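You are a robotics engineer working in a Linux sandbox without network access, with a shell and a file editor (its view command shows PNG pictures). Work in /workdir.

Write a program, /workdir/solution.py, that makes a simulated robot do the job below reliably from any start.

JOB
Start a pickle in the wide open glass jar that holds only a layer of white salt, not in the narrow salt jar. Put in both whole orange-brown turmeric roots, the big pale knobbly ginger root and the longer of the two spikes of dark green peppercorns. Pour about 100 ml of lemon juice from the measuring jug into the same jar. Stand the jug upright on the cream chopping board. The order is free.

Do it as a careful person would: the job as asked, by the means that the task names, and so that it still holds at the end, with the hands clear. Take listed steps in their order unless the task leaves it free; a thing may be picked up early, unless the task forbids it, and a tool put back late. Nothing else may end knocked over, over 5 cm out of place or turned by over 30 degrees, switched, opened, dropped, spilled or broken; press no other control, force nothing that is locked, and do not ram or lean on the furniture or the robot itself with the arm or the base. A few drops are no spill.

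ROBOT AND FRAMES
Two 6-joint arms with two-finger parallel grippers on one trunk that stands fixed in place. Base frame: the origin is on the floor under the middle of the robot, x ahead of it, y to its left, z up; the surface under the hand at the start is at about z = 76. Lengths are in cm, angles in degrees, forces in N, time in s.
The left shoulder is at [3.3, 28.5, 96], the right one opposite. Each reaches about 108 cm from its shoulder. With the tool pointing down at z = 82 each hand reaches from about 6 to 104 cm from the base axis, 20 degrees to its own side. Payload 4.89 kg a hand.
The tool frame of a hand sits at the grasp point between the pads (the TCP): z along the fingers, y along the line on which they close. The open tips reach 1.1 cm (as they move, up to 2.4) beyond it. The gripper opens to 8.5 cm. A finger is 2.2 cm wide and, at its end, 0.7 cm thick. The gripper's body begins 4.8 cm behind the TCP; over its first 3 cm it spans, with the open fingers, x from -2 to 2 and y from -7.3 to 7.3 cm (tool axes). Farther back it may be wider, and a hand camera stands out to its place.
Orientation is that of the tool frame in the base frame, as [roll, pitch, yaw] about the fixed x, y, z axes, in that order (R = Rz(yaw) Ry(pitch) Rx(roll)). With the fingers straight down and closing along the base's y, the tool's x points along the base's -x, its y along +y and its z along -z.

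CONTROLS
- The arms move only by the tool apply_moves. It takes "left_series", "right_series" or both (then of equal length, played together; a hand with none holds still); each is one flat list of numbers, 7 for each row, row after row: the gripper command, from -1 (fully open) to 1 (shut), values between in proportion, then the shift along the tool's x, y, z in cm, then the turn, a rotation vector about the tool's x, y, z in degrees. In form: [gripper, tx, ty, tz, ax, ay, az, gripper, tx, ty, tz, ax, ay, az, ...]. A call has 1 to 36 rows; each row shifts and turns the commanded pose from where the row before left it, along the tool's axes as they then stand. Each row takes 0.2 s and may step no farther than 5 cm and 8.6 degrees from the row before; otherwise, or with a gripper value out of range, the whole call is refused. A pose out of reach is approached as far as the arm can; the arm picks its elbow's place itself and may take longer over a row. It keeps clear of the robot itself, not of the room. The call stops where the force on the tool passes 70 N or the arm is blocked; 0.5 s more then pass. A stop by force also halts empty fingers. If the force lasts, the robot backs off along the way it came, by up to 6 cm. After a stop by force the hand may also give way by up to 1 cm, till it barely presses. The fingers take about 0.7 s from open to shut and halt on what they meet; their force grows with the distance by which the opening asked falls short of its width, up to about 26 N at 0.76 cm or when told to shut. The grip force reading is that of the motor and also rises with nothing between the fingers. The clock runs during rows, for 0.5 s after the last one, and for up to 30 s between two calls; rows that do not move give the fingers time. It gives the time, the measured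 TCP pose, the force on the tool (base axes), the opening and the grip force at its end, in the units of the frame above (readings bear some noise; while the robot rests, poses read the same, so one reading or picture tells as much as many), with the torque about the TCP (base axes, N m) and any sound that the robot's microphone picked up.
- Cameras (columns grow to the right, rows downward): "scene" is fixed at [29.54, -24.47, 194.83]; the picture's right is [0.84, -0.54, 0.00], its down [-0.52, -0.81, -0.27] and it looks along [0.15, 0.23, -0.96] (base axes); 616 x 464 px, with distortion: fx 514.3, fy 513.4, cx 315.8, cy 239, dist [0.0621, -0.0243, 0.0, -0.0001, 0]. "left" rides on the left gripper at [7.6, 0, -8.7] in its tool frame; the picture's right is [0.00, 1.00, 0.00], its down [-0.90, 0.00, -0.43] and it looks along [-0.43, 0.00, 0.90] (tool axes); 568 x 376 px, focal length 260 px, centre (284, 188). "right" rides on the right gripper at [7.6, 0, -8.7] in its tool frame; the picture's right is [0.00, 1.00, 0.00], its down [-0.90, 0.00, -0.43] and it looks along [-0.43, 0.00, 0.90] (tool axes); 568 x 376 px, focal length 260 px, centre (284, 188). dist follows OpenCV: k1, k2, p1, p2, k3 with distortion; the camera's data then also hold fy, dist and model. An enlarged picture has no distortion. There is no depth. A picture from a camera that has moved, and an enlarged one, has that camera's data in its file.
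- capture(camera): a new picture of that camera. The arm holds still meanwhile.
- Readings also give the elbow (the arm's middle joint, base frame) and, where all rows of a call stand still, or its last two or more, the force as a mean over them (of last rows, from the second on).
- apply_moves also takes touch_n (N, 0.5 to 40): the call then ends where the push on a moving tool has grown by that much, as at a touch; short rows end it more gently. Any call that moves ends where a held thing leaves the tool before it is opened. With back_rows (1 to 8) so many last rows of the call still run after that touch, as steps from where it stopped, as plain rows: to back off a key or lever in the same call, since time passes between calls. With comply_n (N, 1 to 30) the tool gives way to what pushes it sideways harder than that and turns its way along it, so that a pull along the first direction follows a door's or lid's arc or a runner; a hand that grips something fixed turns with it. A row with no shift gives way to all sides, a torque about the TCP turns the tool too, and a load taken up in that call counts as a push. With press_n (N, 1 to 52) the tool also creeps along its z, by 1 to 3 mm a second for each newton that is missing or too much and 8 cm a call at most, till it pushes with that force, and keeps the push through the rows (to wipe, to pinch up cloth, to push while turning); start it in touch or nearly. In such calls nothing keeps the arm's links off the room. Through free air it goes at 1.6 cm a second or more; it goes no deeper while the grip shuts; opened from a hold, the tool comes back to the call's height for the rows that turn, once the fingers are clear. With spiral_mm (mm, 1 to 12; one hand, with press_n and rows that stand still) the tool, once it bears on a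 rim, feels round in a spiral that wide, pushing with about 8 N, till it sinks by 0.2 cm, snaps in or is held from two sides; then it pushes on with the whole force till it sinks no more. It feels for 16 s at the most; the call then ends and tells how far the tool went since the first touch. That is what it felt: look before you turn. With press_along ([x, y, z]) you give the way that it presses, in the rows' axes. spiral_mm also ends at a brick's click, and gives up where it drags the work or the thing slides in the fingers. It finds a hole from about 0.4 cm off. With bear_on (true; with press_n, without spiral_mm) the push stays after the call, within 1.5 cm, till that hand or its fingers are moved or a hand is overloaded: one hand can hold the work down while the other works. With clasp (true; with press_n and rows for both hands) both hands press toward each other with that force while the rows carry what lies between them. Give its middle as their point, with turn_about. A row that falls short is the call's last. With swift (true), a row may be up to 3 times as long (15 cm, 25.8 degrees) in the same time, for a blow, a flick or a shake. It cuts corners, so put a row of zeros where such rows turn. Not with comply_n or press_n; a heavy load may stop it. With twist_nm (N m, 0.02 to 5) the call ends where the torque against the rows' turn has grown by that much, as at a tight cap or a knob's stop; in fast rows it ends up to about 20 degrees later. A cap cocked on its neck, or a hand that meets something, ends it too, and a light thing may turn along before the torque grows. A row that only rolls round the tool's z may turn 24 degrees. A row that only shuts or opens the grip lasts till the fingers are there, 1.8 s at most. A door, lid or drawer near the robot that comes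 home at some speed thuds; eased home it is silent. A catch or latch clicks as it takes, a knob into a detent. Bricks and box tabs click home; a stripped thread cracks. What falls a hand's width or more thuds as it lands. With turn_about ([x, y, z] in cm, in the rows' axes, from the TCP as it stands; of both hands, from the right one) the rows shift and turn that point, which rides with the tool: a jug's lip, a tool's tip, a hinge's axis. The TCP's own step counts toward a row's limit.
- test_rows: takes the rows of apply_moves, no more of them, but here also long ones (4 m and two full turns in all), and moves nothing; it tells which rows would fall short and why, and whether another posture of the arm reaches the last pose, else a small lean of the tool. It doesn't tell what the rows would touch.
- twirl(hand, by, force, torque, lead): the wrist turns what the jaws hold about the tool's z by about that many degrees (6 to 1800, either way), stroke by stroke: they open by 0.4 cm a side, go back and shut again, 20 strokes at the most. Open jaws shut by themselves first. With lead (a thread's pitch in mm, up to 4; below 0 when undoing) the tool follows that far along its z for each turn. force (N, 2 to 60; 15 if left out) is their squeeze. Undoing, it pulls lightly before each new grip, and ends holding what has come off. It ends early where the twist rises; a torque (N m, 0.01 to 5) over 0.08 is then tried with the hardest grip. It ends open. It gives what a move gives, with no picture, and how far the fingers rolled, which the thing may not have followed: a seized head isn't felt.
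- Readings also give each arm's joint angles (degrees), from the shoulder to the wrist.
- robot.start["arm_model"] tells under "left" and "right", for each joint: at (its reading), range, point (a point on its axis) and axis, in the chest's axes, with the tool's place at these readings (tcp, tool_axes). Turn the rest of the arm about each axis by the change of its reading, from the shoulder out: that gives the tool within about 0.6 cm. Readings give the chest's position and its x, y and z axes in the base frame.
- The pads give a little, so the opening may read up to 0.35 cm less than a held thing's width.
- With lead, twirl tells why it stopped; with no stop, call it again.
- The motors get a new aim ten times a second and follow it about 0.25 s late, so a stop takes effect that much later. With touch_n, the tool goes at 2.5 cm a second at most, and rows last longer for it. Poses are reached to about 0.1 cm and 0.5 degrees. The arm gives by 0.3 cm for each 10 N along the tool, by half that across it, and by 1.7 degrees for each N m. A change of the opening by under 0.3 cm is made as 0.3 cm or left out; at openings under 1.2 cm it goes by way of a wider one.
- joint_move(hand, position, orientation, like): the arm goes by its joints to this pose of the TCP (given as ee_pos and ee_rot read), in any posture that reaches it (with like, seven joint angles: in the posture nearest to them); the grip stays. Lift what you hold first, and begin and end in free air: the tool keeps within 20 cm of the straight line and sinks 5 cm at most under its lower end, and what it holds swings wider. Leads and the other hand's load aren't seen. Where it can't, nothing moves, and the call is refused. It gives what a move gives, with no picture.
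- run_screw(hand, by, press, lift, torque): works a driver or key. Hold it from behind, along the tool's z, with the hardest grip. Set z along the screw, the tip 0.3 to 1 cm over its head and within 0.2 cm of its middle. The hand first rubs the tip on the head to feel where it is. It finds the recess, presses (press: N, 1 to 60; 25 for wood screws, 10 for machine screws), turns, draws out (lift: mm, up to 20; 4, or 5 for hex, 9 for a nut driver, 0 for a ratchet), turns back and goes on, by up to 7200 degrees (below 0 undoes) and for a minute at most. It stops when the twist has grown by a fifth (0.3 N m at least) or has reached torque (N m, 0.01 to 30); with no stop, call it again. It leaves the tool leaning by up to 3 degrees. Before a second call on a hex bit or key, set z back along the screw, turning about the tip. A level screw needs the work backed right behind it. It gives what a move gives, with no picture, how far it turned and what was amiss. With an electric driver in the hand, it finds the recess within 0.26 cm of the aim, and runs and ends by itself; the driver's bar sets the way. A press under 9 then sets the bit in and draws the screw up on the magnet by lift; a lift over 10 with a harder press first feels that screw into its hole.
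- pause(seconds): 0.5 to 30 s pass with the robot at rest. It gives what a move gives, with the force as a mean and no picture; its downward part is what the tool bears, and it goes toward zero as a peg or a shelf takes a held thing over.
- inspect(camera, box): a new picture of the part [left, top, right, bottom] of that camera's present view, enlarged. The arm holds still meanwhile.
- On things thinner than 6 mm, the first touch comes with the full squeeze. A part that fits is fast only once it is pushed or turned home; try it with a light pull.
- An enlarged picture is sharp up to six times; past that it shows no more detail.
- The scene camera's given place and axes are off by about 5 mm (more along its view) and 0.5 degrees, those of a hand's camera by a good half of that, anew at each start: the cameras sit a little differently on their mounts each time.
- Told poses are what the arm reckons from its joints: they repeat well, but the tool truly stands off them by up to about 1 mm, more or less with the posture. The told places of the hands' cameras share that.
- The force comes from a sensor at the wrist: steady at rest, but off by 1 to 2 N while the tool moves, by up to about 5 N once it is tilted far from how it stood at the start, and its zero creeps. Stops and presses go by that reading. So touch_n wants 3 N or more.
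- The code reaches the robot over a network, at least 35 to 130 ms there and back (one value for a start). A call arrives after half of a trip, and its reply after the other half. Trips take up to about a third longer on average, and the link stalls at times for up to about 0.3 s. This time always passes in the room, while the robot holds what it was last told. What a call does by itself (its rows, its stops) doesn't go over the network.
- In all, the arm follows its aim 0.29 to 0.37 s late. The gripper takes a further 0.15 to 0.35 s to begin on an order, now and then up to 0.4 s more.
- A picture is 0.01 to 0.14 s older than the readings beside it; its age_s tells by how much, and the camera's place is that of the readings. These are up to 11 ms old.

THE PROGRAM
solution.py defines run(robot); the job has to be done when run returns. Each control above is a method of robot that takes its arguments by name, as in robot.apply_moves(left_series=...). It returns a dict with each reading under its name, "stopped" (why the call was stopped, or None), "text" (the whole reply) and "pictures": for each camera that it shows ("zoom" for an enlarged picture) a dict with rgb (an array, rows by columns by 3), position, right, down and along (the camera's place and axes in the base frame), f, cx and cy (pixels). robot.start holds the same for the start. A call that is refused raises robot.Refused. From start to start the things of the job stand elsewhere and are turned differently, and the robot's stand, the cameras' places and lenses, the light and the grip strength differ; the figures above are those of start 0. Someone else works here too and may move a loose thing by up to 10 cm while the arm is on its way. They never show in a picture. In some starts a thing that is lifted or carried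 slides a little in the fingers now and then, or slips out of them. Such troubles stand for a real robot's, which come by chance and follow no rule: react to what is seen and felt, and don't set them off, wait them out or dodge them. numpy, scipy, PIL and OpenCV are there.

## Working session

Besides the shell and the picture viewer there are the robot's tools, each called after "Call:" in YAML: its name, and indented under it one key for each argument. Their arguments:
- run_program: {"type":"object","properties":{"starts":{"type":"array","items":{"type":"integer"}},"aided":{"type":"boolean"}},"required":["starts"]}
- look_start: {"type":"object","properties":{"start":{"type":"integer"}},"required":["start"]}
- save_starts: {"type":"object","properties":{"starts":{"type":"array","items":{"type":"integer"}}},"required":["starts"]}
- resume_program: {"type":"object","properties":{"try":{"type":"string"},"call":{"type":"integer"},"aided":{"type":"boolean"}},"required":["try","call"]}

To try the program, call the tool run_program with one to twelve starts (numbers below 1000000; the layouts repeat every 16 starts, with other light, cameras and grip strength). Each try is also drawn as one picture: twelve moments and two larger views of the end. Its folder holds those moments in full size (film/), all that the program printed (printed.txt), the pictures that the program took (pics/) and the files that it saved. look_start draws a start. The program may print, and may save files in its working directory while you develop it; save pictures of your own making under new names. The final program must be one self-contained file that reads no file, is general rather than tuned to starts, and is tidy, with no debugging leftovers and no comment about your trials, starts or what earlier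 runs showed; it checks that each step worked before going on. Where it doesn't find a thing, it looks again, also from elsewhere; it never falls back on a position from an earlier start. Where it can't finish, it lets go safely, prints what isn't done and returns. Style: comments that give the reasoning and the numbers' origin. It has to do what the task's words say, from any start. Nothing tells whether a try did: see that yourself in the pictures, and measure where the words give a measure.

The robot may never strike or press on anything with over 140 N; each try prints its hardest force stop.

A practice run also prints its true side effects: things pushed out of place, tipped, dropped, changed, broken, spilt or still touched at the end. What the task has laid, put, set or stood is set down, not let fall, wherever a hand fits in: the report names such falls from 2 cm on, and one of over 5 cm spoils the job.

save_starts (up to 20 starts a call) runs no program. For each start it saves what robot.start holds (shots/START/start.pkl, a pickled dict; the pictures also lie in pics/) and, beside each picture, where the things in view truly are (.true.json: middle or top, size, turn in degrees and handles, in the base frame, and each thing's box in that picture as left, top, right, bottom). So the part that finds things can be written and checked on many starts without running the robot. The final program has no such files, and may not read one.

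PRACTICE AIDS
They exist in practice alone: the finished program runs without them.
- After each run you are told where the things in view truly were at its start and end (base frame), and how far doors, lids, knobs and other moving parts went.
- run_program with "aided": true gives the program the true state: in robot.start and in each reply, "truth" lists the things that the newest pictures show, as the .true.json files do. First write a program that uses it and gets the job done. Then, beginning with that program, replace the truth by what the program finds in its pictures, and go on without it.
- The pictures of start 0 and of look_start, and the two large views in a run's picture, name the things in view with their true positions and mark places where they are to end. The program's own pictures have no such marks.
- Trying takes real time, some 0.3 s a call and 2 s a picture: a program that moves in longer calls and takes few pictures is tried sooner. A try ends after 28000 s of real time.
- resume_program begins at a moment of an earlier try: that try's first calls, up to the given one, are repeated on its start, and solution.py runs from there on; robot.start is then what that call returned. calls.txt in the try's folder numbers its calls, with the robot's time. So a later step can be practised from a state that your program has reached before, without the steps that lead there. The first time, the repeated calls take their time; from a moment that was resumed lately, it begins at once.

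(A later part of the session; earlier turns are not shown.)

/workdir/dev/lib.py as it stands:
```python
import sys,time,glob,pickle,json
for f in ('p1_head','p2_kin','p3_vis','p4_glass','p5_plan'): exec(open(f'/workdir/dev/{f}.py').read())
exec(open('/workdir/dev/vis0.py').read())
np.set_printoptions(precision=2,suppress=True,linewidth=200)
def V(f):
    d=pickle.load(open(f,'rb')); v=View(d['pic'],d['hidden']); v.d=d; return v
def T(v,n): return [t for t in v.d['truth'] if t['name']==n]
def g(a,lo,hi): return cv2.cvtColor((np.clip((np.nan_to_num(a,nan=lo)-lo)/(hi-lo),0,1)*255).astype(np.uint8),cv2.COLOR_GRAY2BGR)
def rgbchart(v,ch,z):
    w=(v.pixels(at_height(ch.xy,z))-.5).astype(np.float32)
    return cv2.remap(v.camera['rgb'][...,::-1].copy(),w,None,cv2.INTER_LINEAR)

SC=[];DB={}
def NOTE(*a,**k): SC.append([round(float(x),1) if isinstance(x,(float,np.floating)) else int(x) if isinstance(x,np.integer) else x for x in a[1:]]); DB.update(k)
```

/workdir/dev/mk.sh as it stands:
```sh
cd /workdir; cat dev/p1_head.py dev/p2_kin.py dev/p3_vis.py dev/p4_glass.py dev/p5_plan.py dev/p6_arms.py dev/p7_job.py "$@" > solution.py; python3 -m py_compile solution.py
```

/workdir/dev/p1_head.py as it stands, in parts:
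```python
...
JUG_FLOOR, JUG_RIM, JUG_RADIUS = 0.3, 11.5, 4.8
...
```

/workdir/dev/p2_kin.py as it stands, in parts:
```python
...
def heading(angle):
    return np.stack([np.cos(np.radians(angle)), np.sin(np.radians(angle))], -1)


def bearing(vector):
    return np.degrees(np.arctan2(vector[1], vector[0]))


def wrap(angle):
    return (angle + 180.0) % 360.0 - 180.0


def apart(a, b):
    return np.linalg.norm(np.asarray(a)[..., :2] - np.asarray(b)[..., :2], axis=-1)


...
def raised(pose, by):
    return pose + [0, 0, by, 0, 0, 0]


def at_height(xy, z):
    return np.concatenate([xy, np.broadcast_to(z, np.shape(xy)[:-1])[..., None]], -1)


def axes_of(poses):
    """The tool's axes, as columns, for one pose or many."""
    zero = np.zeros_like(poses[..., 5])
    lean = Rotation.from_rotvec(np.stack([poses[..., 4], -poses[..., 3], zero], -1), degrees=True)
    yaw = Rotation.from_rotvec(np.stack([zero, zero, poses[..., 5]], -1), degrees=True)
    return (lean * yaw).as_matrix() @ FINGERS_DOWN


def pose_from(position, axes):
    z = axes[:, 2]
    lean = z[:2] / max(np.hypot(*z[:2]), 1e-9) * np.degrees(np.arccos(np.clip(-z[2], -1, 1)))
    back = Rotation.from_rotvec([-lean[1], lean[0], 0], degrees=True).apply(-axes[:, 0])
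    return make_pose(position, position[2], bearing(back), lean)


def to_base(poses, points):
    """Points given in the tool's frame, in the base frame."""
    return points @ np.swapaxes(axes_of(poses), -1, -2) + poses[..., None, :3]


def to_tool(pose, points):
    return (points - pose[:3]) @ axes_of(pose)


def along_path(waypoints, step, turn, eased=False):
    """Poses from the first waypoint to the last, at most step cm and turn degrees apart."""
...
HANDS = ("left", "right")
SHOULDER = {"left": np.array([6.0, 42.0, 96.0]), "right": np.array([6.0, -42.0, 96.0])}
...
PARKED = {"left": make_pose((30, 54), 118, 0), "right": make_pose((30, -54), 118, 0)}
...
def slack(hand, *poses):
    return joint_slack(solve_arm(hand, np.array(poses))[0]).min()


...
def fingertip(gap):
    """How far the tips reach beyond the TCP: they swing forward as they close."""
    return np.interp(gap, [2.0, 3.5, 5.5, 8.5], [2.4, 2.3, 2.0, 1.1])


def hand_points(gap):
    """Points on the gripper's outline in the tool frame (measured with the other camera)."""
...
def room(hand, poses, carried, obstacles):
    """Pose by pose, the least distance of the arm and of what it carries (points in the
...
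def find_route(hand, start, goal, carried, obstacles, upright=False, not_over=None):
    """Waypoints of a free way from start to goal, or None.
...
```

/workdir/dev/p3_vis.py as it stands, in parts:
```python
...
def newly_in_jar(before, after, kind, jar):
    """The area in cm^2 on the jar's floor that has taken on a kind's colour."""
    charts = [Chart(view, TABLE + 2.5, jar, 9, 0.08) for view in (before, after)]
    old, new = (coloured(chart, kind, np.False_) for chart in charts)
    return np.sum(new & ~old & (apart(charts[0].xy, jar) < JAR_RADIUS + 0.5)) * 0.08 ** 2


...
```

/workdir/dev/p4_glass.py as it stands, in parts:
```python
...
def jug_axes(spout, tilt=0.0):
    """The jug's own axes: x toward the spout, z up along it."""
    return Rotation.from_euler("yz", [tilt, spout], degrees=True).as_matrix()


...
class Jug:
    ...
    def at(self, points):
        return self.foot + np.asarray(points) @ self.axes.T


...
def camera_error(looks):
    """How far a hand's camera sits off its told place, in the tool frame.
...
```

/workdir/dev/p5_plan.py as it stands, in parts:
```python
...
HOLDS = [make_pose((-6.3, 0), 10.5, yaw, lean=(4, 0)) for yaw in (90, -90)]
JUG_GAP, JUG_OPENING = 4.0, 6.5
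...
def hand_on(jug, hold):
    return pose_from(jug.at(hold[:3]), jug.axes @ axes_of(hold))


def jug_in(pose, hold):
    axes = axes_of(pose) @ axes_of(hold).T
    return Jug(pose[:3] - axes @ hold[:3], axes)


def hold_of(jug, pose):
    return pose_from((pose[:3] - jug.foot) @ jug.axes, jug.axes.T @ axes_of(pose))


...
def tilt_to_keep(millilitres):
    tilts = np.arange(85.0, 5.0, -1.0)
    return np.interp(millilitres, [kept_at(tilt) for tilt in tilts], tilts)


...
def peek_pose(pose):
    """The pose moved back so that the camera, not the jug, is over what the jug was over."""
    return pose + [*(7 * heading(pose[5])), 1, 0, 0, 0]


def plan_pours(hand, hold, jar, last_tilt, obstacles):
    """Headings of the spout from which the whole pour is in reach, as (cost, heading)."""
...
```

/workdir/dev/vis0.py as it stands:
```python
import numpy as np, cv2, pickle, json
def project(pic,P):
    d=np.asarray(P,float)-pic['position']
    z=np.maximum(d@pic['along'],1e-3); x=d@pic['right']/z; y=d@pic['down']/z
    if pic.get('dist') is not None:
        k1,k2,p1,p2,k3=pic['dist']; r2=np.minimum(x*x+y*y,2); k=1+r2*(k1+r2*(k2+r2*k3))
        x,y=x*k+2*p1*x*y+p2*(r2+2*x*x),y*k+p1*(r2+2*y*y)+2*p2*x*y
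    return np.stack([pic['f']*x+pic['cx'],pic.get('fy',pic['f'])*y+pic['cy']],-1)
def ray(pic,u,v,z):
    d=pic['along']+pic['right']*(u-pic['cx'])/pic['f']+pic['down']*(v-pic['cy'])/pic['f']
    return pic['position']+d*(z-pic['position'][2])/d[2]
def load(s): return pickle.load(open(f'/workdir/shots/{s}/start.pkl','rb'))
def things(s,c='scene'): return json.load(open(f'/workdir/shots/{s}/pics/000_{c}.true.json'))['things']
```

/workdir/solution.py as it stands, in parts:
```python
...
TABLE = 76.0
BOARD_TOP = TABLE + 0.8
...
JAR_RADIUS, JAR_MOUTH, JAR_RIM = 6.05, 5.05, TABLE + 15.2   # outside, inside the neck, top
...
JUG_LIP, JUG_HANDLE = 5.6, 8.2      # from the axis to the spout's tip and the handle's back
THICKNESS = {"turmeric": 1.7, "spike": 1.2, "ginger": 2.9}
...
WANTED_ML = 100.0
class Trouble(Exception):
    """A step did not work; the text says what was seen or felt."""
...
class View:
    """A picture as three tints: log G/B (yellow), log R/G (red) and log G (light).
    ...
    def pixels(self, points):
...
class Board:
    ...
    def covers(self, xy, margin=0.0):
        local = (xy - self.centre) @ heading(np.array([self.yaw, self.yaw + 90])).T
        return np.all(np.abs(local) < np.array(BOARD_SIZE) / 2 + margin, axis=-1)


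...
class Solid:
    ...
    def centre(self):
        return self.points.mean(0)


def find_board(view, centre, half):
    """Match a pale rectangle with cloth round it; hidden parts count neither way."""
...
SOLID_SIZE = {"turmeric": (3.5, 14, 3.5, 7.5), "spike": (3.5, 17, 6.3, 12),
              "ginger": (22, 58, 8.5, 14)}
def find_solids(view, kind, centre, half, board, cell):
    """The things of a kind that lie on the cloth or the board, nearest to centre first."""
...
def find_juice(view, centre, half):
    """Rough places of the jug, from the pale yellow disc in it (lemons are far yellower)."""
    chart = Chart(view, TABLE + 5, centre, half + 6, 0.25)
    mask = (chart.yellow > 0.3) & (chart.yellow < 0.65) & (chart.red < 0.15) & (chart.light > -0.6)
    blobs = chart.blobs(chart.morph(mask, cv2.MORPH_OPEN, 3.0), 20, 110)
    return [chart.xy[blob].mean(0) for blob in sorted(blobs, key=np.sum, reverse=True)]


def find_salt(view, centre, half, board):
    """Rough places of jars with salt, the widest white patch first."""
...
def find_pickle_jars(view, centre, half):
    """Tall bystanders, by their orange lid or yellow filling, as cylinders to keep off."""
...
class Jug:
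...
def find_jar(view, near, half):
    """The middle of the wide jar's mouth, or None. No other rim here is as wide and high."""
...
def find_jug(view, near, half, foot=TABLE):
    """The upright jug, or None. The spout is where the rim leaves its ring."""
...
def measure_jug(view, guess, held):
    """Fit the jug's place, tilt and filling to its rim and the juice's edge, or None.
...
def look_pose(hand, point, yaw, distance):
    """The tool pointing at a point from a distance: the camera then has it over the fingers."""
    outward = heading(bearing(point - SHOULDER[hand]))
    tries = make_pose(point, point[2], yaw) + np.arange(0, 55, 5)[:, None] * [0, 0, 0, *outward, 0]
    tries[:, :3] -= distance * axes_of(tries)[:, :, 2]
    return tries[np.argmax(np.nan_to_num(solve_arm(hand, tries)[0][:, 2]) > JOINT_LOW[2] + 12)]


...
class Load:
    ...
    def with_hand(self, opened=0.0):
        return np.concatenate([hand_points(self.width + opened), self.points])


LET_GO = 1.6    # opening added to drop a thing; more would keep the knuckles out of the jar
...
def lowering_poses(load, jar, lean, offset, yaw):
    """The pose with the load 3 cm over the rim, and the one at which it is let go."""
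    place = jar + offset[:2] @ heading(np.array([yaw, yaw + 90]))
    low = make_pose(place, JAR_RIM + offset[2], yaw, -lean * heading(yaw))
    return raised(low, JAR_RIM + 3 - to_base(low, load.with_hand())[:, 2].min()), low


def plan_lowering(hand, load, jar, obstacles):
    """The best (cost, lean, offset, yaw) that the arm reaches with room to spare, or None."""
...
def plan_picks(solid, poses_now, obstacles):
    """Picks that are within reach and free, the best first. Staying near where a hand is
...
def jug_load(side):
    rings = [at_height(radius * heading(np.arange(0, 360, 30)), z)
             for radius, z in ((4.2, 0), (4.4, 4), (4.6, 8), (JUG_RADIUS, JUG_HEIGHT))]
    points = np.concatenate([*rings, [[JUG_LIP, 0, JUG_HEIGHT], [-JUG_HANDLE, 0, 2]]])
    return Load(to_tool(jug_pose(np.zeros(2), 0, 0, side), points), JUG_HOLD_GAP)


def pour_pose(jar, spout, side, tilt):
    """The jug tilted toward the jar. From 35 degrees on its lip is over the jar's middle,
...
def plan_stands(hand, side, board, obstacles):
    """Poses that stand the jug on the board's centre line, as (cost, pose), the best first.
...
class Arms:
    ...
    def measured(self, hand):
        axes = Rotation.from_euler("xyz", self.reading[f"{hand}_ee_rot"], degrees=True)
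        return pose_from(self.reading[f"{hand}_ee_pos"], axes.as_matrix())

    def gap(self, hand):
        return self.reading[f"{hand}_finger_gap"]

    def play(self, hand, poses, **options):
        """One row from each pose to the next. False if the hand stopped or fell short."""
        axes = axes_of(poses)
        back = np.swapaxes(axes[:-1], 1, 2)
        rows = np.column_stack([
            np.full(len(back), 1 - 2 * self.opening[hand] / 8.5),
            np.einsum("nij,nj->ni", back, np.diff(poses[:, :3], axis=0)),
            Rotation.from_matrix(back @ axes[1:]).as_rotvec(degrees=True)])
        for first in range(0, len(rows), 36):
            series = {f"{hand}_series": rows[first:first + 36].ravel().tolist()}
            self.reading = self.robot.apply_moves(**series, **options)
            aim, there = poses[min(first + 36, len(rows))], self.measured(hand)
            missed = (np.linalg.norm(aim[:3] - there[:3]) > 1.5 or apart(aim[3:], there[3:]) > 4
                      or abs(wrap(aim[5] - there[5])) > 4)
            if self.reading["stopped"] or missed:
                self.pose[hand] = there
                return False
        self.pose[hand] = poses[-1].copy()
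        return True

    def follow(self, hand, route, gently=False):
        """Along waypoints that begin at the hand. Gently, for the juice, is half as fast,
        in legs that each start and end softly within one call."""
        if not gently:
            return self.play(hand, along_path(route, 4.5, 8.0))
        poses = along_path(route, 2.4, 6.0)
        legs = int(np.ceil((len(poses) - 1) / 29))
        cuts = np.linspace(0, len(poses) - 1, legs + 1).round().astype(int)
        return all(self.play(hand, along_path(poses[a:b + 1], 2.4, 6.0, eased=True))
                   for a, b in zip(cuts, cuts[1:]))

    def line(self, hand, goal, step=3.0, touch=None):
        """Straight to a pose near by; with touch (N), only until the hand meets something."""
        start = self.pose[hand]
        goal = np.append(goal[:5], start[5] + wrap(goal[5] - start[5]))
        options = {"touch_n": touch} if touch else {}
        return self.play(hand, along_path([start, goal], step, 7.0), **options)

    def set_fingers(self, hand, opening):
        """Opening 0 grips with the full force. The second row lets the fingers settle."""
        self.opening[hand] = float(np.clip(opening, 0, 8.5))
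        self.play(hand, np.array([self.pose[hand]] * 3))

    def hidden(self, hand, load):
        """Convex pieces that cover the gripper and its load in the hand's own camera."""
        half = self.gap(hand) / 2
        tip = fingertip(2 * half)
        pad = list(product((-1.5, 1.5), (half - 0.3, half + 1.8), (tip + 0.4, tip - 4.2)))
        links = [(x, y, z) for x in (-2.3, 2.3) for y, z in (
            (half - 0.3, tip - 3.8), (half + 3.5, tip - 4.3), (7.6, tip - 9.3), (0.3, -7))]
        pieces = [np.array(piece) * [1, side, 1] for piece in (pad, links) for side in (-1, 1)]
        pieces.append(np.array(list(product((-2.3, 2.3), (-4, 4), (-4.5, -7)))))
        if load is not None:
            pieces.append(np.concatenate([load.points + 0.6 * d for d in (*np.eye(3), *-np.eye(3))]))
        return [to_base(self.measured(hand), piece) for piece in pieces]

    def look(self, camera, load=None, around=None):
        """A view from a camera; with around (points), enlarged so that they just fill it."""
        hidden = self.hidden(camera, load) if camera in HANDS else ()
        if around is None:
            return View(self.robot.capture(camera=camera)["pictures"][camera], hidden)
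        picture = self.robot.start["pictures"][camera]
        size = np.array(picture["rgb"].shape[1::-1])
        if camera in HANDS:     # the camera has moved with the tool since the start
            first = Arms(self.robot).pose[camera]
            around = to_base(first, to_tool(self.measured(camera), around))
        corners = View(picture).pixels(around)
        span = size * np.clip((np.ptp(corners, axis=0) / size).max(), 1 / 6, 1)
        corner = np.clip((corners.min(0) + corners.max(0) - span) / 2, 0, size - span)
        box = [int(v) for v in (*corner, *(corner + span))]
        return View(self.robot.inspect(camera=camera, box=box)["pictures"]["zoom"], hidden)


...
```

```bash
cd /workdir/dev; cat > p6_arms.py <<'EOF'


# ------------------------------------------------------------------------------ moving

OPEN = 8.5


class Arms:
    """Sends rows and takes pictures; keeps the commanded pose and opening of each hand."""

    def __init__(self, robot):
        self.robot = robot
        self.reading = robot.start
        self.start_pose = {hand: self.measured(hand) for hand in HANDS}
        self.pose = dict(self.start_pose)
        self.opening = dict.fromkeys(HANDS, OPEN)
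        self.camera_shift = {}

    def measured(self, hand):
        axes = Rotation.from_euler("xyz", self.reading[f"{hand}_ee_rot"], degrees=True)
        return pose_from(self.reading[f"{hand}_ee_pos"], axes.as_matrix())

    def gap(self, hand):
        return self.reading[f"{hand}_finger_gap"]

    def wait(self, seconds):
        self.reading = self.robot.pause(seconds=seconds)

    def play(self, hand, poses, **options):
        """One row from each pose to the next. False if the hand stopped or fell short."""
        axes = axes_of(poses)
        back = np.swapaxes(axes[:-1], 1, 2)
        rows = np.column_stack([
            np.full(len(back), 1 - 2 * self.opening[hand] / OPEN),
            np.einsum("nij,nj->ni", back, np.diff(poses[:, :3], axis=0)),
            Rotation.from_matrix(back @ axes[1:]).as_rotvec(degrees=True)])
        for first in range(0, len(rows), 36):
            series = {f"{hand}_series": rows[first:first + 36].ravel().tolist()}
            self.reading = self.robot.apply_moves(**series, **options)
            aim, there = poses[min(first + 36, len(rows))], self.measured(hand)
            if self.reading["stopped"] or not alike(aim, there, 1.5, 4):
                self.pose[hand] = there
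                return False
            self.pose[hand] = aim.copy()
        return True

    def follow(self, hand, route, gently=False):
        """Along waypoints that begin at the hand. Gently, for the juice, is half as fast,
        in legs that each start and end softly within one call."""
        if not gently:
            return self.play(hand, along_path(route, 4.5, 8.0))
        poses = along_path(route, 2.4, 6.0)
        legs = int(np.ceil((len(poses) - 1) / 29))
        cuts = np.linspace(0, len(poses) - 1, legs + 1).round().astype(int)
        return all(self.play(hand, along_path(poses[a:b + 1], 2.4, 6.0, eased=True))
                   for a, b in zip(cuts, cuts[1:]))

    def line(self, hand, goal, step=2.0, touch=None):
        """Straight to a pose near by; with touch (N), only until the hand meets something."""
        start = self.pose[hand]
        goal = np.append(goal[:5], start[5] + wrap(goal[5] - start[5]))
        options = {"touch_n": touch} if touch else {}
        return self.play(hand, along_path([start, goal], step, 7.0), **options)

    def set_fingers(self, hand, opening):
        """Opening 0 grips with the full force. The second row lets the fingers settle."""
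        self.opening[hand] = float(np.clip(opening, 0, OPEN))
        self.play(hand, np.array([self.pose[hand]] * 3))

    def hidden(self, hand, load):
        """Convex pieces that cover the gripper and its load in the hand's own camera."""
        half = self.gap(hand) / 2
        tip = fingertip(2 * half)
        pad = list(product((-1.5, 1.5), (half - 0.3, half + 1.8), (tip + 0.4, tip - 4.2)))
        links = [(x, y, z) for x in (-2.3, 2.3) for y, z in (
            (half - 0.3, tip - 3.8), (half + 3.5, tip - 4.3), (7.6, tip - 9.3), (0.3, -7))]
        pieces = [np.array(piece) * [1, side, 1] for piece in (pad, links) for side in (-1, 1)]
        pieces.append(np.array(list(product((-2.3, 2.3), (-4, 4), (-4.5, -7)))))
        if load is not None:
            pieces.append(np.concatenate([load.points + 0.6 * d for d in (*np.eye(3), *-np.eye(3))]))
        return [to_base(self.measured(hand), piece) for piece in pieces]

    def scene(self):
        return View(self.robot.capture(camera="scene")["pictures"]["scene"])

    def look(self, hand, load=None, around=None):
        """A view from a hand's camera; with around (points), enlarged till they fill it."""
        self.wait(0.5)      # the picture is older than the readings, so the hand must rest
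        pose = self.measured(hand)
        if around is None:
            picture = self.robot.capture(camera=hand)["pictures"][hand]
        else:
            first = self.robot.start["pictures"][hand]
            size = np.array(first["rgb"].shape[1::-1])
            corners = View(first).pixels(to_base(self.start_pose[hand], to_tool(pose, around)))
            span = size * np.clip((np.ptp(corners, axis=0) / size).max(), 1 / 6, 1)
            corner = np.clip((corners.min(0) + corners.max(0) - span) / 2, 0, size - span)
            box = [int(value) for value in (*corner, *(corner + span))]
            picture = self.robot.inspect(camera=hand, box=box)["pictures"]["zoom"]
        position = picture["position"] + axes_of(pose) @ self.camera_shift.get(hand, np.zeros(3))
        return View({**picture, "position": position}, self.hidden(hand, load))
EOF
python3 - <<'EOF'
s=open('p2_kin.py').read()
s=s.replace('''def at_height(''','''def alike(a, b, cm, degrees):
    turned = max(apart(a[3:], b[3:]), abs(wrap(a[5] - b[5])))
    return np.linalg.norm(a[:3] - b[:3]) < cm and turned < degrees


def at_height(''',1)
open('p2_kin.py','w').write(s)
EOF
cat > p7_job.py <<'EOF'


# ------------------------------------------------------------------- finding the things

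WORK_CENTRE, WORK_HALF = np.array([62.0, -10.0]), 45.0      # what the two hands reach
LOOKOUTS = [(42, 5), (65, 18), (85, 8), (88, -18), (64, -10), (66, -38), (42, -28)]
MOVED = 12.0        # someone may shift a thing by 10 cm; it is looked for this far round


def around(centre, top):
    ring = centre[:2] + 9 * heading(np.arange(0, 360, 30))
    return np.concatenate([at_height(ring, TABLE), at_height(ring, top)])


class Cell:
    """What is known about the table, and the ways of getting about and looking at it."""

    def __init__(self, robot):
        self.arms = Arms(robot)
        self.hand = None            # the one that is not parked
        self.load = None            # what it holds
        self.hold = None            # how it holds the jug, if that is its load
        self.board = self.jar = self.jug = None
        self.bystanders = []
        self.hints = {}             # kind -> places where such a thing was last seen

    def obstacles(self, jar=True, jug=True):
        found = list(self.bystanders)
        if jar and self.jar is not None:
            found.append((*self.jar, JAR_RADIUS, JAR_RIM))
        if jug and self.jug is not None and self.hold is None:
            for along, radius in ((0.4, JUG_LIP - 0.4), (2 - JUG_HANDLE, 2.0)):
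                x, y, top = self.jug.at([along, 0, JUG_RIM])
                found.append((x, y, radius, top))
        return found

    def travel(self, hand, goal):
        if self.hand != hand:
            self.park()
        self.hand = hand
        carried = self.load.with_hand() if self.load else hand_points(OPEN)
        juice = self.hold is not None
        # A root that slipped out over the jug could not be fished out again.
        not_over = self.jug.foot if self.load and not juice else None
        route = find_route(hand, self.arms.pose[hand], goal, carried, self.obstacles(), juice, not_over)
        if route is None:
            raise Trouble(f"there is no free way for the {hand} arm")
        if not self.arms.follow(hand, route, gently=juice):
            raise Trouble(f"the {hand} hand stopped on its way: {self.arms.reading['stopped']}")

    def park(self):
        if self.hand:
            self.travel(self.hand, PARKED[self.hand])
        self.hand = None

    def look_poses(self, hand, point, distance):
        poses = [look_pose(hand, point, yaw, distance) for yaw in range(-180, 180, 20)]
        return [pose for pose in poses if slack(hand, pose) > 3
                and room(hand, pose[None], hand_points(OPEN), self.obstacles()).min() > 2]

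    def hover_over(self, place, z, distance):
        """Bring an empty hand over a point, the one at work if it reaches well; or say no."""
        options = [(np.hypot(*pose[3:5]) + 0.05 * abs(wrap(pose[5] - self.arms.pose[hand][5]))
                    + 12 * (hand != self.hand) + 0.1 * apart(place, SHOULDER[hand]), hand, pose)
                   for hand in HANDS
                   for pose in self.look_poses(hand, at_height(place[:2], z), distance)]
        if options:
            _, hand, pose = min(options, key=lambda option: option[0])
            self.arms.opening[hand] = OPEN
            self.travel(hand, pose)
        return bool(options)

    def behind_glass(self, view, solid):
        """Whether a thing is seen in or through a jar or the jug, where colours mislead."""
        sight = np.linspace(at_height(solid.centre, solid.floor), view.position, 200)
        return any(np.any((apart(sight, [x, y]) < radius) & (sight[:, 2] < top))
                   for x, y, radius, top in self.obstacles())

    def solids(self, view, kind, centre, half):
        return [solid for solid in find_solids(view, kind, centre, half, self.board)
                if not self.behind_glass(view, solid)]

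    def guesses(self, view, kind, centre, half):
        """Places where a view from afar suggests a thing of a kind."""
        if kind == "board":
            return [board.centre for board in [find_board(view, centre, half)] if board]
        if kind == "jar":
            return find_salt(view, centre, half, self.board)
        if kind == "jug":
            return find_juice(view, centre, half)
        places = [solid.centre for solid in self.solids(view, kind, centre, half)]
        if kind == "spike" and half == WORK_HALF:   # too thin for the scene camera to be sure
            places.append(self.board.centre)
        return places

    def leads(self, kind):
        """Where to look: where it was last seen, where a new scene picture suggests it, and
        where a hand's camera does from high over each part of the table."""
        while self.hints.get(kind):
            yield self.hints[kind].pop(0)
        self.park()
        yield from self.guesses(self.arms.scene(), kind, WORK_CENTRE, WORK_HALF)
        for place in np.array(LOOKOUTS, float):
            if self.hover_over(place, TABLE, 32):
                yield from self.guesses(self.arms.look(self.hand), kind, place, 22)

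    def search(self, kind):
        """Follow the leads till a close look confirms one."""
        # The looks are from as near as shows the whole thing and its surroundings.
        z, distance = {"jar": (JAR_RIM, 13), "jug": (TABLE + JUG_RIM, 14)}.get(kind, (TABLE, 20))
        for place in self.leads(kind):
            for _ in range(3):
                found = self.hover_over(place, z, distance) and self.sight(kind, place)
                if not found:
                    break
                thing, seen_at = found
                if kind not in ("jar", "jug") or apart(seen_at, place) < 3:
                    return thing
                place = seen_at     # glass is measured well only from straight above
        raise Trouble(f"the {kind} is nowhere in sight")

    def sight(self, kind, place):
        """From where the hand is: the thing near a place and where it is, or None."""
        hand = self.hand
        if kind == "jar":
            for box in (around(place, JAR_RIM), None):
                self.jar_view = self.arms.look(hand, self.load, box)
                ring = find_jar(self.jar_view, place, MOVED)
                if ring is not None:
                    return ring, ring[:2]
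        elif kind == "jug":
            for box in (around(place, TABLE + JUG_RIM), None):
                view = self.arms.look(hand, None, box)
                jug = find_jug(view, place, MOVED, TABLE)
                if jug and self.board.covers(jug.foot[:2]):
                    jug = find_jug(view, jug.foot, 3, BOARD_TOP)
                if jug:
                    return jug, jug.foot[:2]
        else:
            view = self.arms.look(hand, self.load)
            board = find_board(view, place if kind == "board" else self.board.centre, MOVED)
            if kind == "board":
                return board and (board, board.centre)
            self.board = board or self.board
            for solid in self.solids(view, kind, place, MOVED + 2):
                return solid, solid.centre
        return None

    def align_camera(self, hand):
        """Two looks at the jar, with the wrist turned as far between them as it can be."""
        poses = self.look_poses(hand, at_height(self.jar, JAR_RIM), 13)
        pairs = [(a, b) for a, b in product(poses, poses) if abs(wrap(a[5] - b[5])) > 110]
        looks = []
        for pose in min(pairs, default=(), key=lambda pair: (
                abs(wrap(pair[0][5] - self.arms.pose[hand][5])) - 2 * abs(wrap(pair[0][5] - pair[1][5])))):
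            self.travel(hand, pose)
            found = self.sight("jar", self.jar)
            if found:
                looks.append((axes_of(self.arms.measured(hand)), self.jar_view.position, found[0]))
                self.jar = found[1]
        shift = camera_error(looks) if len(looks) == 2 else None
        DBG(self,'align',hand,shift,[l[2] for l in looks])
        if shift is not None and np.linalg.norm(shift) < 1.2:    # else the jar moved in between
            self.arms.camera_shift[hand] = shift

    def survey(self):
        """Find the board, the jar and the jug, and take hints of the rest."""
        for hand in HANDS:
            self.hand = hand
            self.park()
        view = self.arms.scene()
        self.bystanders = find_pickle_jars(view, WORK_CENTRE, WORK_HALF)
        self.board = find_board(view, WORK_CENTRE, WORK_HALF) or self.search("board")
        for kind in ("jar", "jug"):
            self.hints[kind] = self.guesses(view, kind, WORK_CENTRE, WORK_HALF)
        self.jar = self.search("jar")[:2]
        for hand in sorted(HANDS, key=lambda hand: hand != self.hand):
            if hand not in self.arms.camera_shift:
                self.align_camera(hand)
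        self.jug = self.search("jug")
        for kind in THICKNESS:
            self.hints[kind] = self.guesses(view, kind, WORK_CENTRE, WORK_HALF)
        DBG(self,'survey',self.jar,self.jug.foot,self.jug.millilitres,self.board,self.hints)


# ----------------------------------------------------------------------------- the job

ENOUGH_ML = 90.0    # a top-up of less than 10 ml would be no more than a dribble


class Job(Cell):
    """The steps. Each raises Trouble if a check fails, and may be begun again after recover."""

    def __init__(self, robot):
        super().__init__(robot)
        self.surveyed = False
        self.taken_from = None      # the pick or the standing jug, to undo it by
        self.full = None            # millilitres in the jug before any were poured
        self.poured = 0.0
        self.tilt_error = 0.0       # how much more tilt a pour took than was reckoned

    # ---- roots and spike

    def put_in(self, kind):
        self.take(kind)
        try:
            self.lower_into_jar(kind)
        except Trouble:
            self.hints[kind].insert(0, self.taken_from.grasp[:2] if self.holding() else
                                    self.arms.pose[self.hand][:2])
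            raise

    def holding(self):
        return self.load is not None and self.arms.gap(self.hand) > 0.4

    def choose_pick(self, solid):
        for pick in plan_picks(solid, self.arms.pose, self.obstacles())[:40]:
            if plan_lowering(pick.hand, pick.load, self.jar, self.obstacles(jar=False)):
                return pick
        raise Trouble(f"no hand can take the {solid.kind} to the jar")

    def take(self, kind):
        arms, solid = self.arms, self.search(kind)
        self.hints[kind].insert(0, solid.centre)
        for _ in range(5):      # plan anew after each look, till the hand is where it starts
            pick = self.choose_pick(solid)
            if alike(arms.pose[pick.hand], pick.hover, 2.5, 25):
                break
            arms.opening[pick.hand] = OPEN
            self.travel(pick.hand, pick.hover)
            found = self.sight(kind, solid.centre)
            solid = found[0] if found else self.search(kind)
            self.hints[kind][:int(bool(found))] = [solid.centre]
        else:
            raise Trouble(f"the {kind} is not where it was after each look")
        hand = pick.hand
        DBG(self,'pick',kind,hand,pick.grasp,pick.load.width)
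        arms.opening[hand] = pick.opening
        arms.line(hand, pick.hover)
        if not arms.line(hand, pick.grasp, 0.5, touch=5) and arms.pose[hand][2] > pick.grasp[2] + 0.5:
            raise Trouble(f"the fingers met something above the {kind}")
        arms.set_fingers(hand, 0)
        self.load, self.taken_from = pick.load, pick
        self.load.width = arms.gap(hand)
        DBG(self,'gripped',arms.gap(hand))
        # A poor grip shows within the first 2 cm, from where the thing has no far to fall.
        for pose in (raised(pick.grasp, 1.5), pick.hover):
            if not arms.line(hand, pose, 1.5) or not self.holding():
                raise Trouble(f"the {kind} did not come up with the hand")
        DBG(self,'lifted',arms.gap(hand))
        if kind != "turmeric" and abs(arms.gap(hand) - self.load.width) > 0.5:
            raise Trouble(f"the {kind} turned in the fingers")
        self.load.width = arms.gap(hand)
        self.hints[kind].pop(0)

    def see_jar_again(self):
        """True if the jar is where it was thought to be; either way that is now known."""
        found = self.sight("jar", self.jar)
        if not found:
            raise Trouble("the jar is not in sight")
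        before, self.jar = self.jar, found[1]
        return apart(before, self.jar) < 2.0

    def lower_into_jar(self, kind):
        arms, hand, load = self.arms, self.hand, self.load
        for _ in range(3):
            way = plan_lowering(hand, load, self.jar, self.obstacles(jar=False))
            if way is None:
                raise Trouble(f"the {hand} hand does not reach into the jar")
            look = look_pose(hand, at_height(self.jar, JAR_RIM), way[3], 13)
            self.travel(hand, look)
            if self.see_jar_again():
                break
        before = self.jar_view
        over, low = lowering_poses(load, self.jar, *way[1:])
        DBG(self,'lower',*way)
        self.travel(hand, over)
        # A touch near the end is the fingers on the rim or the thing on the others: it is in.
        arms.line(hand, low, 0.5, touch=4)
        DBG(self,'low',arms.gap(hand),arms.pose[hand][2]-low[2])
        inside = arms.pose[hand][2] < low[2] + 1.5
        if inside and self.holding():
            arms.set_fingers(hand, arms.gap(hand) + LET_GO)
            self.load = None
        arms.line(hand, over)
        if self.holding():
            raise Trouble(f"the {kind} met the jar's rim")
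        self.load = None
        arms.set_fingers(hand, OPEN)
        self.travel(hand, look)
        self.see_jar_again()
        DBG(self,'new area',newly_in_jar(before, self.jar_view, kind, self.jar))
        if newly_in_jar(before, self.jar_view, kind, self.jar) < SOLID_SIZE[kind][0] / 4:
            raise Trouble(f"the {kind} does not show in the jar")

    # ---- the jug

    def choose_pour(self, hand, hold, start):
        """The best (cost, heading of the spout) for which there are ways there and onward."""
        carried, obstacles = jug_load(hold).with_hand(), self.obstacles(jug=False)
        last_tilt = tilt_to_keep(self.full - WANTED_ML) + 8
        stands = plan_stands(hand, hold, self.board, obstacles)
        for cost, spout in plan_pours(hand, hold, self.jar, last_tilt, self.obstacles(False, False)):
            peek = peek_pose(pour_pose(self.jar, spout, hold, 0))
            if find_route(hand, start, peek, carried, obstacles, upright=True):
                stand = self.choose_stand(hand, hold, peek, stands)
                if stand:
                    return cost + stand[0], spout
        return None

    def choose_stand(self, hand, hold, start, stands):
        carried, obstacles = jug_load(hold).with_hand(), self.obstacles(jug=False)
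        for cost, stand in stands[:12]:
            goal = peek_pose(raised(hand_on(stand, hold), 6))
            if find_route(hand, start, goal, carried, obstacles, upright=True):
                return cost, stand
        return None

    def choose_hold(self):
        options = []
        for hand, hold in product(HANDS, HOLDS):
            grasp = hand_on(self.jug, hold)
            poses = np.array([grasp, raised(grasp, 5), raised(grasp, 10)])
            spare = slack(hand, *poses)
            free = room(hand, poses, hand_points(JUG_OPENING), self.obstacles(jug=False)).min()
            pour = spare > 1 and free > 0.8 and self.choose_pour(hand, hold, raised(grasp, 3))
            if pour:
                options.append((max(20 - spare, 0) + 5 * max(4 - free, 0) + pour[0], hand, hold))
        if not options:
            raise Trouble("no hand can take the jug to the jar and the board")
        return min(options, key=lambda option: option[0])[1:]

    def find_standing_jug(self):
        self.hints["jug"] = [self.jug.foot[:2]]
        self.jug = self.search("jug")
        if self.poured:
            self.poured = self.full - self.jug.millilitres
        else:
            self.full = self.jug.millilitres
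        DBG(self,'jug',self.jug.foot,bearing(self.jug.axes[:,0]),self.jug.millilitres)

    def take_jug(self):
        arms = self.arms
        hand, hold = self.choose_hold()
        arms.opening[hand] = JUG_OPENING
        for height in (10, 5):
            self.travel(hand, raised(hand_on(self.jug, hold), height))
            seen = measure_jug(arms.look(hand), self.jug)
            DBG(self,'approach',hand,hold[5],seen and (seen.foot-self.jug.foot,wrap(bearing(seen.axes[:,0])-bearing(self.jug.axes[:,0])),seen.millilitres))
            if seen is None or apart(seen.foot, self.jug.foot) > 1.0:
                raise Trouble("the jug is not where it was")
            self.jug.foot[:2] = seen.foot[:2]
        grasp = hand_on(self.jug, hold)
        arms.line(hand, raised(grasp, 5))
        if not arms.line(hand, grasp, 0.5, touch=5):
            raise Trouble("the fingers met the jug's rim or handle")
        arms.set_fingers(hand, 0)
        DBG(self,'jug held',arms.gap(hand))
        if abs(arms.gap(hand) - JUG_GAP) > 0.4:
            raise Trouble("the fingers are not on the jug's handle and wall")
        self.load, self.hold, self.taken_from = jug_load(hold), hold, self.jug
        if not arms.follow(hand, [grasp, raised(grasp, 3)], gently=True) or not self.holding():
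            raise Trouble("the jug did not come up with the hand")
        self.measure_held_jug()

    def measure_held_jug(self):
        """Its filling, or None. If it has slid in the fingers, the hold is put right."""
        self.arms.wait(1.5)     # the juice comes to rest
        view = self.arms.look(self.hand)
        pose = self.arms.measured(self.hand)
        jug = measure_jug(view, jug_in(pose, self.hold), held=True)
        DBG(self,'held',jug and (hold_of(jug,pose),round(jug.millilitres,1)),self.arms.reading[self.hand+'_force'],self.arms.gap(self.hand))
        if jug and not alike(hold_of(jug, pose), self.hold, 0.5, 3):
            self.hold = hold_of(jug, pose)
            self.load = jug_load(self.hold)
        return jug and jug.millilitres

    def tip(self, spout, tilts):
        poses = [pour_pose(self.jar, spout, self.hold, tilt) for tilt in tilts]
        return self.arms.play(self.hand, np.array([self.arms.pose[self.hand], *poses]))

    def pour_down_to(self, spout, now, wanted):
        """Tilt till the jug can keep only what is wanted. The flowing part is one call, so
        that the link cannot stall it: 2.4 s on the way, 2.4 s to run off, and briskly back."""
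        last = tilt_to_keep(wanted) + self.tilt_error
        dry = min(tilt_to_keep(now), last) - 10
        self.travel(self.hand, pour_pose(self.jar, spout, self.hold, 0))
        flowing = [*np.linspace(dry, last, 15), *[last] * 12, *np.linspace(last, dry, 7)]
        done = self.tip(spout, np.linspace(0, dry, 17)[1:]) and self.tip(spout, flowing)
        tilt = np.degrees(np.arccos(jug_in(self.arms.pose[self.hand], self.hold).axes[2, 2].clip(-1, 1)))
        if not (self.tip(spout, np.linspace(tilt, 0, 21)[1:]) and done):
            raise Trouble(f"the pour was stopped: {self.arms.reading['stopped']}")
        return last

    def pour(self):
        self.find_standing_jug()
        if self.poured >= ENOUGH_ML:
            return
        self.take_jug()
        hand = self.hand
        for _ in range(5):
            way = self.choose_pour(hand, self.hold, self.arms.pose[hand])
            if way is None:
                raise Trouble("the jug cannot be brought over the jar")
            peek = peek_pose(pour_pose(self.jar, way[1], self.hold, 0))
            self.travel(hand, peek)
            now = self.measure_held_jug()
            if not self.see_jar_again():
                continue
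            # Measured from one pose before and after, the camera's errors drop out.
            if now and not self.poured:
                self.full = now
            now = self.full - self.poured
            self.poured += 1.0      # from here on, the jug no longer counts as full
            tilt = self.pour_down_to(way[1], now, self.full - WANTED_ML + 2)
            self.travel(hand, peek)
            left = self.measure_held_jug()
            if left is None:
                raise Trouble("the juice that is left cannot be measured in the hand")
            self.poured, self.tilt_error = self.full - left, tilt - tilt_to_keep(left)
            DBG(self,'poured',way,now,tilt,self.poured,self.tilt_error)
            if self.poured >= ENOUGH_ML:
                return
        raise Trouble(f"only {self.poured:.0f} ml have run out")

    def set_jug_down(self, stand):
        """Lower it till it bears on something, which must be at the height expected."""
        arms, hand = self.arms, self.hand
        pose = hand_on(stand, self.hold)
        self.travel(hand, raised(pose, 2.5))
        touched = not arms.line(hand, raised(pose, -1.5), 0.15, touch=4)
        DBG(self,'set',touched,arms.pose[hand][2]-pose[2],arms.reading[hand+'_force'])
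        if not touched or abs(arms.pose[hand][2] - pose[2]) > 1.3:
            arms.line(hand, raised(pose, 3), 0.5)
            raise Trouble("the jug did not touch down where it should")
        arms.set_fingers(hand, JUG_OPENING)
        self.load = self.hold = None
        self.jug = stand
        arms.line(hand, raised(pose, 7), 1.0)

    def jug_is_on_board(self):
        self.find_standing_jug()
        self.board = find_board(self.arms.look(self.hand), self.board.centre, MOVED) or self.board
        return self.board.covers(self.jug.foot[:2], -3.8)       # the radius of its foot

    def stand_jug(self):
        if self.hold is None:
            if self.jug_is_on_board():
                return
            self.take_jug()
        hand = self.hand
        for _ in range(3):
            stands = plan_stands(hand, self.hold, self.board, self.obstacles())
            way = self.choose_stand(hand, self.hold, self.arms.pose[hand], stands)
            if way is None:
                raise Trouble("the jug cannot be brought over the board")
            self.travel(hand, peek_pose(raised(hand_on(way[1], self.hold), 6)))
            before = self.board
            found = self.sight("board", before.centre)
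            self.board = found[0] if found else find_board(self.arms.scene(), before.centre, MOVED) or before
            DBG(self,'board',before,self.board,bool(found))
            if apart(before.centre, self.board.centre) < 1.0:
                break
        self.measure_held_jug()
        self.set_jug_down(way[1])
        if not self.jug_is_on_board():
            raise Trouble("the jug does not stand wholly on the board")

    # ---- when a step fails

    def recover(self):
        """Put back what is still held, and draw the hand up into free air."""
        arms, hand = self.arms, self.hand
        if hand is None:
            return
        if self.holding() and self.hold is not None:
            self.set_jug_down(self.taken_from)
        elif self.holding():
            if apart(arms.pose[hand], self.taken_from.grasp) > 1:
                self.travel(hand, self.taken_from.hover)
            arms.line(hand, raised(self.taken_from.grasp, 0.1), 0.5, touch=4)
        self.load = self.hold = None
        if arms.opening[hand] == 0:
            arms.set_fingers(hand, arms.gap(hand) + 2.5)
        low = to_base(arms.pose[hand], hand_points(OPEN))[:, 2].min()
        arms.line(hand, raised(arms.pose[hand], np.clip(JAR_RIM + 1 - low, 0, 9)))


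def attempt(job, step, *arguments):
    """Try a step a few times; after a failure, look over the whole table again first."""
    for _ in range(4):
        try:
            if not job.surveyed:
                job.survey()
                job.surveyed = True
            step(*arguments)
            return True
        except (Trouble, job.arms.robot.Refused) as trouble:
            print(f"Trouble: {trouble}.")
            job.surveyed = False
            try:
                job.recover()
            except (Trouble, job.arms.robot.Refused) as trouble:
                print(f"Trouble while letting go: {trouble}.")
    return False


def run(robot):
    job = Job(robot)
    # The solids go in first, so that they splash nothing; the big ginger last, so that each
    # of the others can be seen to have arrived.
    steps = [("the first turmeric root into the jar", job.put_in, "turmeric"),
             ("the second turmeric root into the jar", job.put_in, "turmeric"),
             ("the long pepper spike into the jar", job.put_in, "spike"),
             ("the ginger root into the jar", job.put_in, "ginger"),
             ("100 ml of juice into the jar", job.pour),
             ("the jug onto the board", job.stand_jug),
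             ("the hands clear", job.park)]
    undone = [name for name, *step in steps if not attempt(job, *step)]
    print("Not done: " + "; ".join(undone) + "." if undone else
          f"Done; {job.poured:.0f} ml of juice were poured.")
EOF
cat > shim.py <<'EOF'

# ---------------- development shim
import pickle, sys, os, time
np.set_printoptions(precision=2, suppress=True, linewidth=200, legacy='1.25')
LAST={'truth':[], 'n':0}; SC=[]
def NOTE(*a,**k): SC.append(a)
def DBG(job,*a): print(f"[{job.arms.reading['time_s']:.0f}]",*[round(float(x),2) if isinstance(x,(float,np.floating)) else x for x in a],flush=True)
def _save(self,v,camera,load):
    LAST['n']+=1; f=sys._getframe(2); who=f.f_code.co_name+'-'+f.f_back.f_code.co_name
    pickle.dump(dict(pic=v.camera,hidden=self.hidden(camera,load) if camera in HANDS else (),truth=LAST['truth'],camera=camera,pose=self.measured(camera) if camera in HANDS else None,loaded=load is not None,time=self.reading['time_s']),open(f"v{LAST['n']:03d}_{who}.pkl",'wb'))
    return v
_look=Arms.look; _scene=Arms.scene
def look(self,hand,load=None,around=None): return _save(self,_look(self,hand,load,around),hand,load)
def scene(self): return _save(self,_scene(self),'scene',None)
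Arms.look=look; Arms.scene=scene
_sight=Cell.sight
def sight(self,kind,place):
    SC.clear(); r=_sight(self,kind,place)
    if not r: DBG(self,'  no sight',kind,place,'v',LAST['n'],SC)
    elif apart(r[1],place)>3: DBG(self,'  sight off',kind,place,r[1],'v',LAST['n'])
    return r
Cell.sight=sight
_play=Arms.play
def play(self,hand,poses,**o):
    ok=_play(self,hand,poses,**o); m=self.measured(hand); d=m-poses[-1]; d[5]=wrap(d[5])
    if not ok: print('  !! play',self.reading['time_s'],sys._getframe(2).f_code.co_name,(self.reading['stopped'] or '')[:110],d,self.reading[hand+'_force'],[l[:150] for l in self.reading['text'].split('\n') if 'reach' in l])
    h=[l for l in self.reading['text'].split('\n') if l.startswith('heard')]
    if h: print('  ',self.reading['time_s'],h)
    return ok
Arms.play=play
class Spy:
    def __init__(s,r): s.r=r; s.start=r.start; s.Refused=r.Refused; LAST['truth']=r.start.get('truth',[]); s.known={}
    def __getattr__(s,n):
        def f(**k):
            r=getattr(s.r,n)(**k)
            if 'truth' in r and 'left_ee_pos' in r:
                for name in {t['name'] for t in r['truth']}:
                    if name=='peppercorn': continue
                    now=[np.array(t.get('centre',t.get('top'))) for t in r['truth'] if t['name']==name]
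                    old=s.known.get(name,[])
                    if len(now)<len(old): continue
                    for p in now if len(now)==len(old) else []:
                        d=min(np.linalg.norm(o-p) for o in old)
                        near=min(np.linalg.norm(r[h+'_ee_pos']-p)+99*(r[h+'_finger_gap']>6) for h in HANDS)
                        if d>1 and near>12: print('  ** MOVED',r['time_s'],name,round(d,1),p,[r[h+'_ee_pos'] for h in HANDS])
                    s.known[name]=now
                LAST['truth']=r['truth']
            return r
        return f
_run=run
def run(robot):
    import traceback, contextlib
    t0=time.time()
    with open('log.txt','w') as f, contextlib.redirect_stdout(f):
        try: _run(Spy(robot))
        except Exception as e: traceback.print_exc(file=f)
    L=open('log.txt').read().split('\n')
    print('\n'.join([l[:120] for l in L[:-2] if l.startswith('Trouble') or 'MOVED' in l][:6]+L[-2:-1]), round(time.time()-t0),'s real',round(time.process_time()),'s cpu')
EOF
sh mk.sh dev/shim.py && wc -l ../solution.py
cat > plantest.py <<'EOF'
exec(open('/workdir/dev/lib.py').read())
for f in ('p6_arms','p7_job'): exec(open(f'/workdir/dev/{f}.py').read())
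def DBG(*a): pass
class R: start=load(0)
rng=np.random.default_rng(int(sys.argv[1])); amp=float(sys.argv[2])
for s in range(16):
    Ts=sum([things(k,c) for k in range(s,56,16) for c in ('scene','left','right')],[])
    tr=lambda n:[t for t in Ts if t['name']==n][0]
    J=Job(R); J.jar=np.array(tr('wide jar')['centre'][:2]); t=tr('measuring jug'); b=tr('chopping board')
    J.board=Board(np.array(b['top'][:2]),b['yaw']-90); c=np.array(t['centre'][:2])-1.25*heading(t['yaw']); sp=t['yaw']+180
    if amp:
        while 1:
            w=rng.integers(3); d=amp*heading(rng.uniform(0,360)); jar=J.jar+d*(w==0); c2=c+d*(w==1); bc=J.board.centre+d*(w==2); sp2=sp+(w==1)*rng.uniform(-60,60)
            if apart(jar,c2)>13 and apart(jar,c2-7*heading(sp2))>9 and not Board(bc,J.board.yaw).covers(np.array([jar,c2]),6.5).any(): break
        J.jar=jar; c=c2; sp=sp2; J.board.centre=bc
    J.jug=Jug(at_height(c,TABLE),jug_axes(sp),260); J.full=250
    J.bystanders=[(*tr(n)['centre'][:2],r,z) for n,r,z in (('small pickle jar',5,91),('big pickle jar',7.5,97)) if any(t['name']==n for t in Ts)]
    t0=time.time(); out=f"{s} jar {J.jar} jug {c} {sp:.0f} board {J.board.centre}: "
    for hand,hold in product(HANDS,HOLDS):
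        grasp=hand_on(J.jug,hold); poses=np.array([grasp,raised(grasp,5),raised(grasp,10)]); spare=slack(hand,*poses)
        free=room(hand,poses,hand_points(6.5),J.obstacles(jug=False)).min()
        p=spare>1 and free>.8 and J.choose_pour(hand,hold,raised(grasp,3))
        out+=f" | {hand[0]} {spare:.0f} {free:.0f} "+(f"{p[0]:.0f}@{p[1]}" if p else str(p))
    print(out,f'{time.time()-t0:.1f}s')
EOF
cd ..; python3 dev/plantest.py 0 0
```

```text
1543 ../solution.py
0 jar [61.4 14.3] jug [40.04 -4.57] 79 board [ 79.8 -12.8]:  | l 26 8 4@-180 | l 58 8 4@-180 | r 25 9 None | r 25 9 None 0.5s
1 jar [71.6  7.2] jug [47.4  -3.47] 343 board [ 89.9 -22.7]:  | l 42 8 None | l 42 8 None | r 39 8 None | r 27 8 None 0.4s
2 jar [51.4  7.7] jug [31.55  0.2 ] 180 board [ 79.8 -12.7]:  | l 41 3 4@-60 | l 41 3 4@-60 | r 41 3 4@-160 | r 41 3 4@-130 0.6s
3 jar [56.7 16.3] jug [67.81 -0.5 ] 14 board [93.8 12.1]:  | l 38 8 4@-180 | l 64 5 4@-180 | r 64 8 31@-30 | r 64 5 45@-70 0.4s
4 jar [71.9 11.9] jug [52.92 -0.28] 150 board [ 89.8 -17.8]:  | l 63 6 40@120 | l 63 9 None | r 27 6 None | r 62 9 None 0.8s
5 jar [67.2 20.9] jug [43.13 14.07] 70 board [84.8 -7.8]:  | l 0 8 False | l 34 8 4@-180 | r 50 9 None | r 50 9 None 0.3s
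6 jar [65.2 22.4] jug [34.17  4.3 ] 287 board [ 79.8 -12.8]:  | l 19 9 4@-180 | l 19 9 4@-180 | r 51 5 None | r 25 5 None 0.5s
7 jar [60.1 22. ] jug [50.11  3.45] 85 board [ 79.8 -12.8]:  | l 20 8 4@-180 | l 58 8 4@-180 | r 22 9 None | r 47 9 None 0.5s
8 jar [56.8 22.6] jug [57.58 -1.61] 255 board [93.8 12.1]:  | l 60 5 4@-50 | l -3 5 False | r 62 5 None | r 36 5 None 0.2s
9 jar [55.4 19.4] jug [41.54 11.43] 79 board [84.8 -7.8]:  | l 12 8 4@-50 | l 37 8 4@-50 | r 41 9 None | r 46 9 28@130 0.5s
10 jar [55.9  9.6] jug [62.4  -6.74] 344 board [ 84.9 -22.7]:  | l 64 4 25@-50 | l 65 3 27@-50 | r 54 4 4@-30 | r 39 3 10@-90 0.5s
11 jar [65.5 26.5] jug [42.28  8.31] 19 board [79.8 -7.8]:  | l 26 8 4@-180 | l 29 8 4@-180 | r 44 8 None | r 44 8 None 0.5s
12 jar [60.1 21.7] jug [45.13 18.54] 84 board [79.8 -7.8]:  | l 8 6 4@-180 | l 34 8 4@-180 | r 38 6 None | r 60 8 None 0.5s
13 jar [60.1 17. ] jug [52.89 -0.99] 288 board [ 79.8 -17.7]:  | l 46 5 4@-180 | l 33 4 4@-180 | r 62 5 None | r 8 4 None 0.5s
14 jar [60.  21.6] jug [38.54  4.93] 202 board [ 84.8 -12.8]:  | l 39 8 4@-180 | l 32 8 4@-180 | r 59 8 None | r 59 8 None 0.4s
15 jar [67.8 13.1] jug [42.53  3.77] 200 board [ 84.8 -17.8]:  | l 46 8 10@120 | l 35 8 10@-180 | r 62 8 None | r 62 8 None 0.4s
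```

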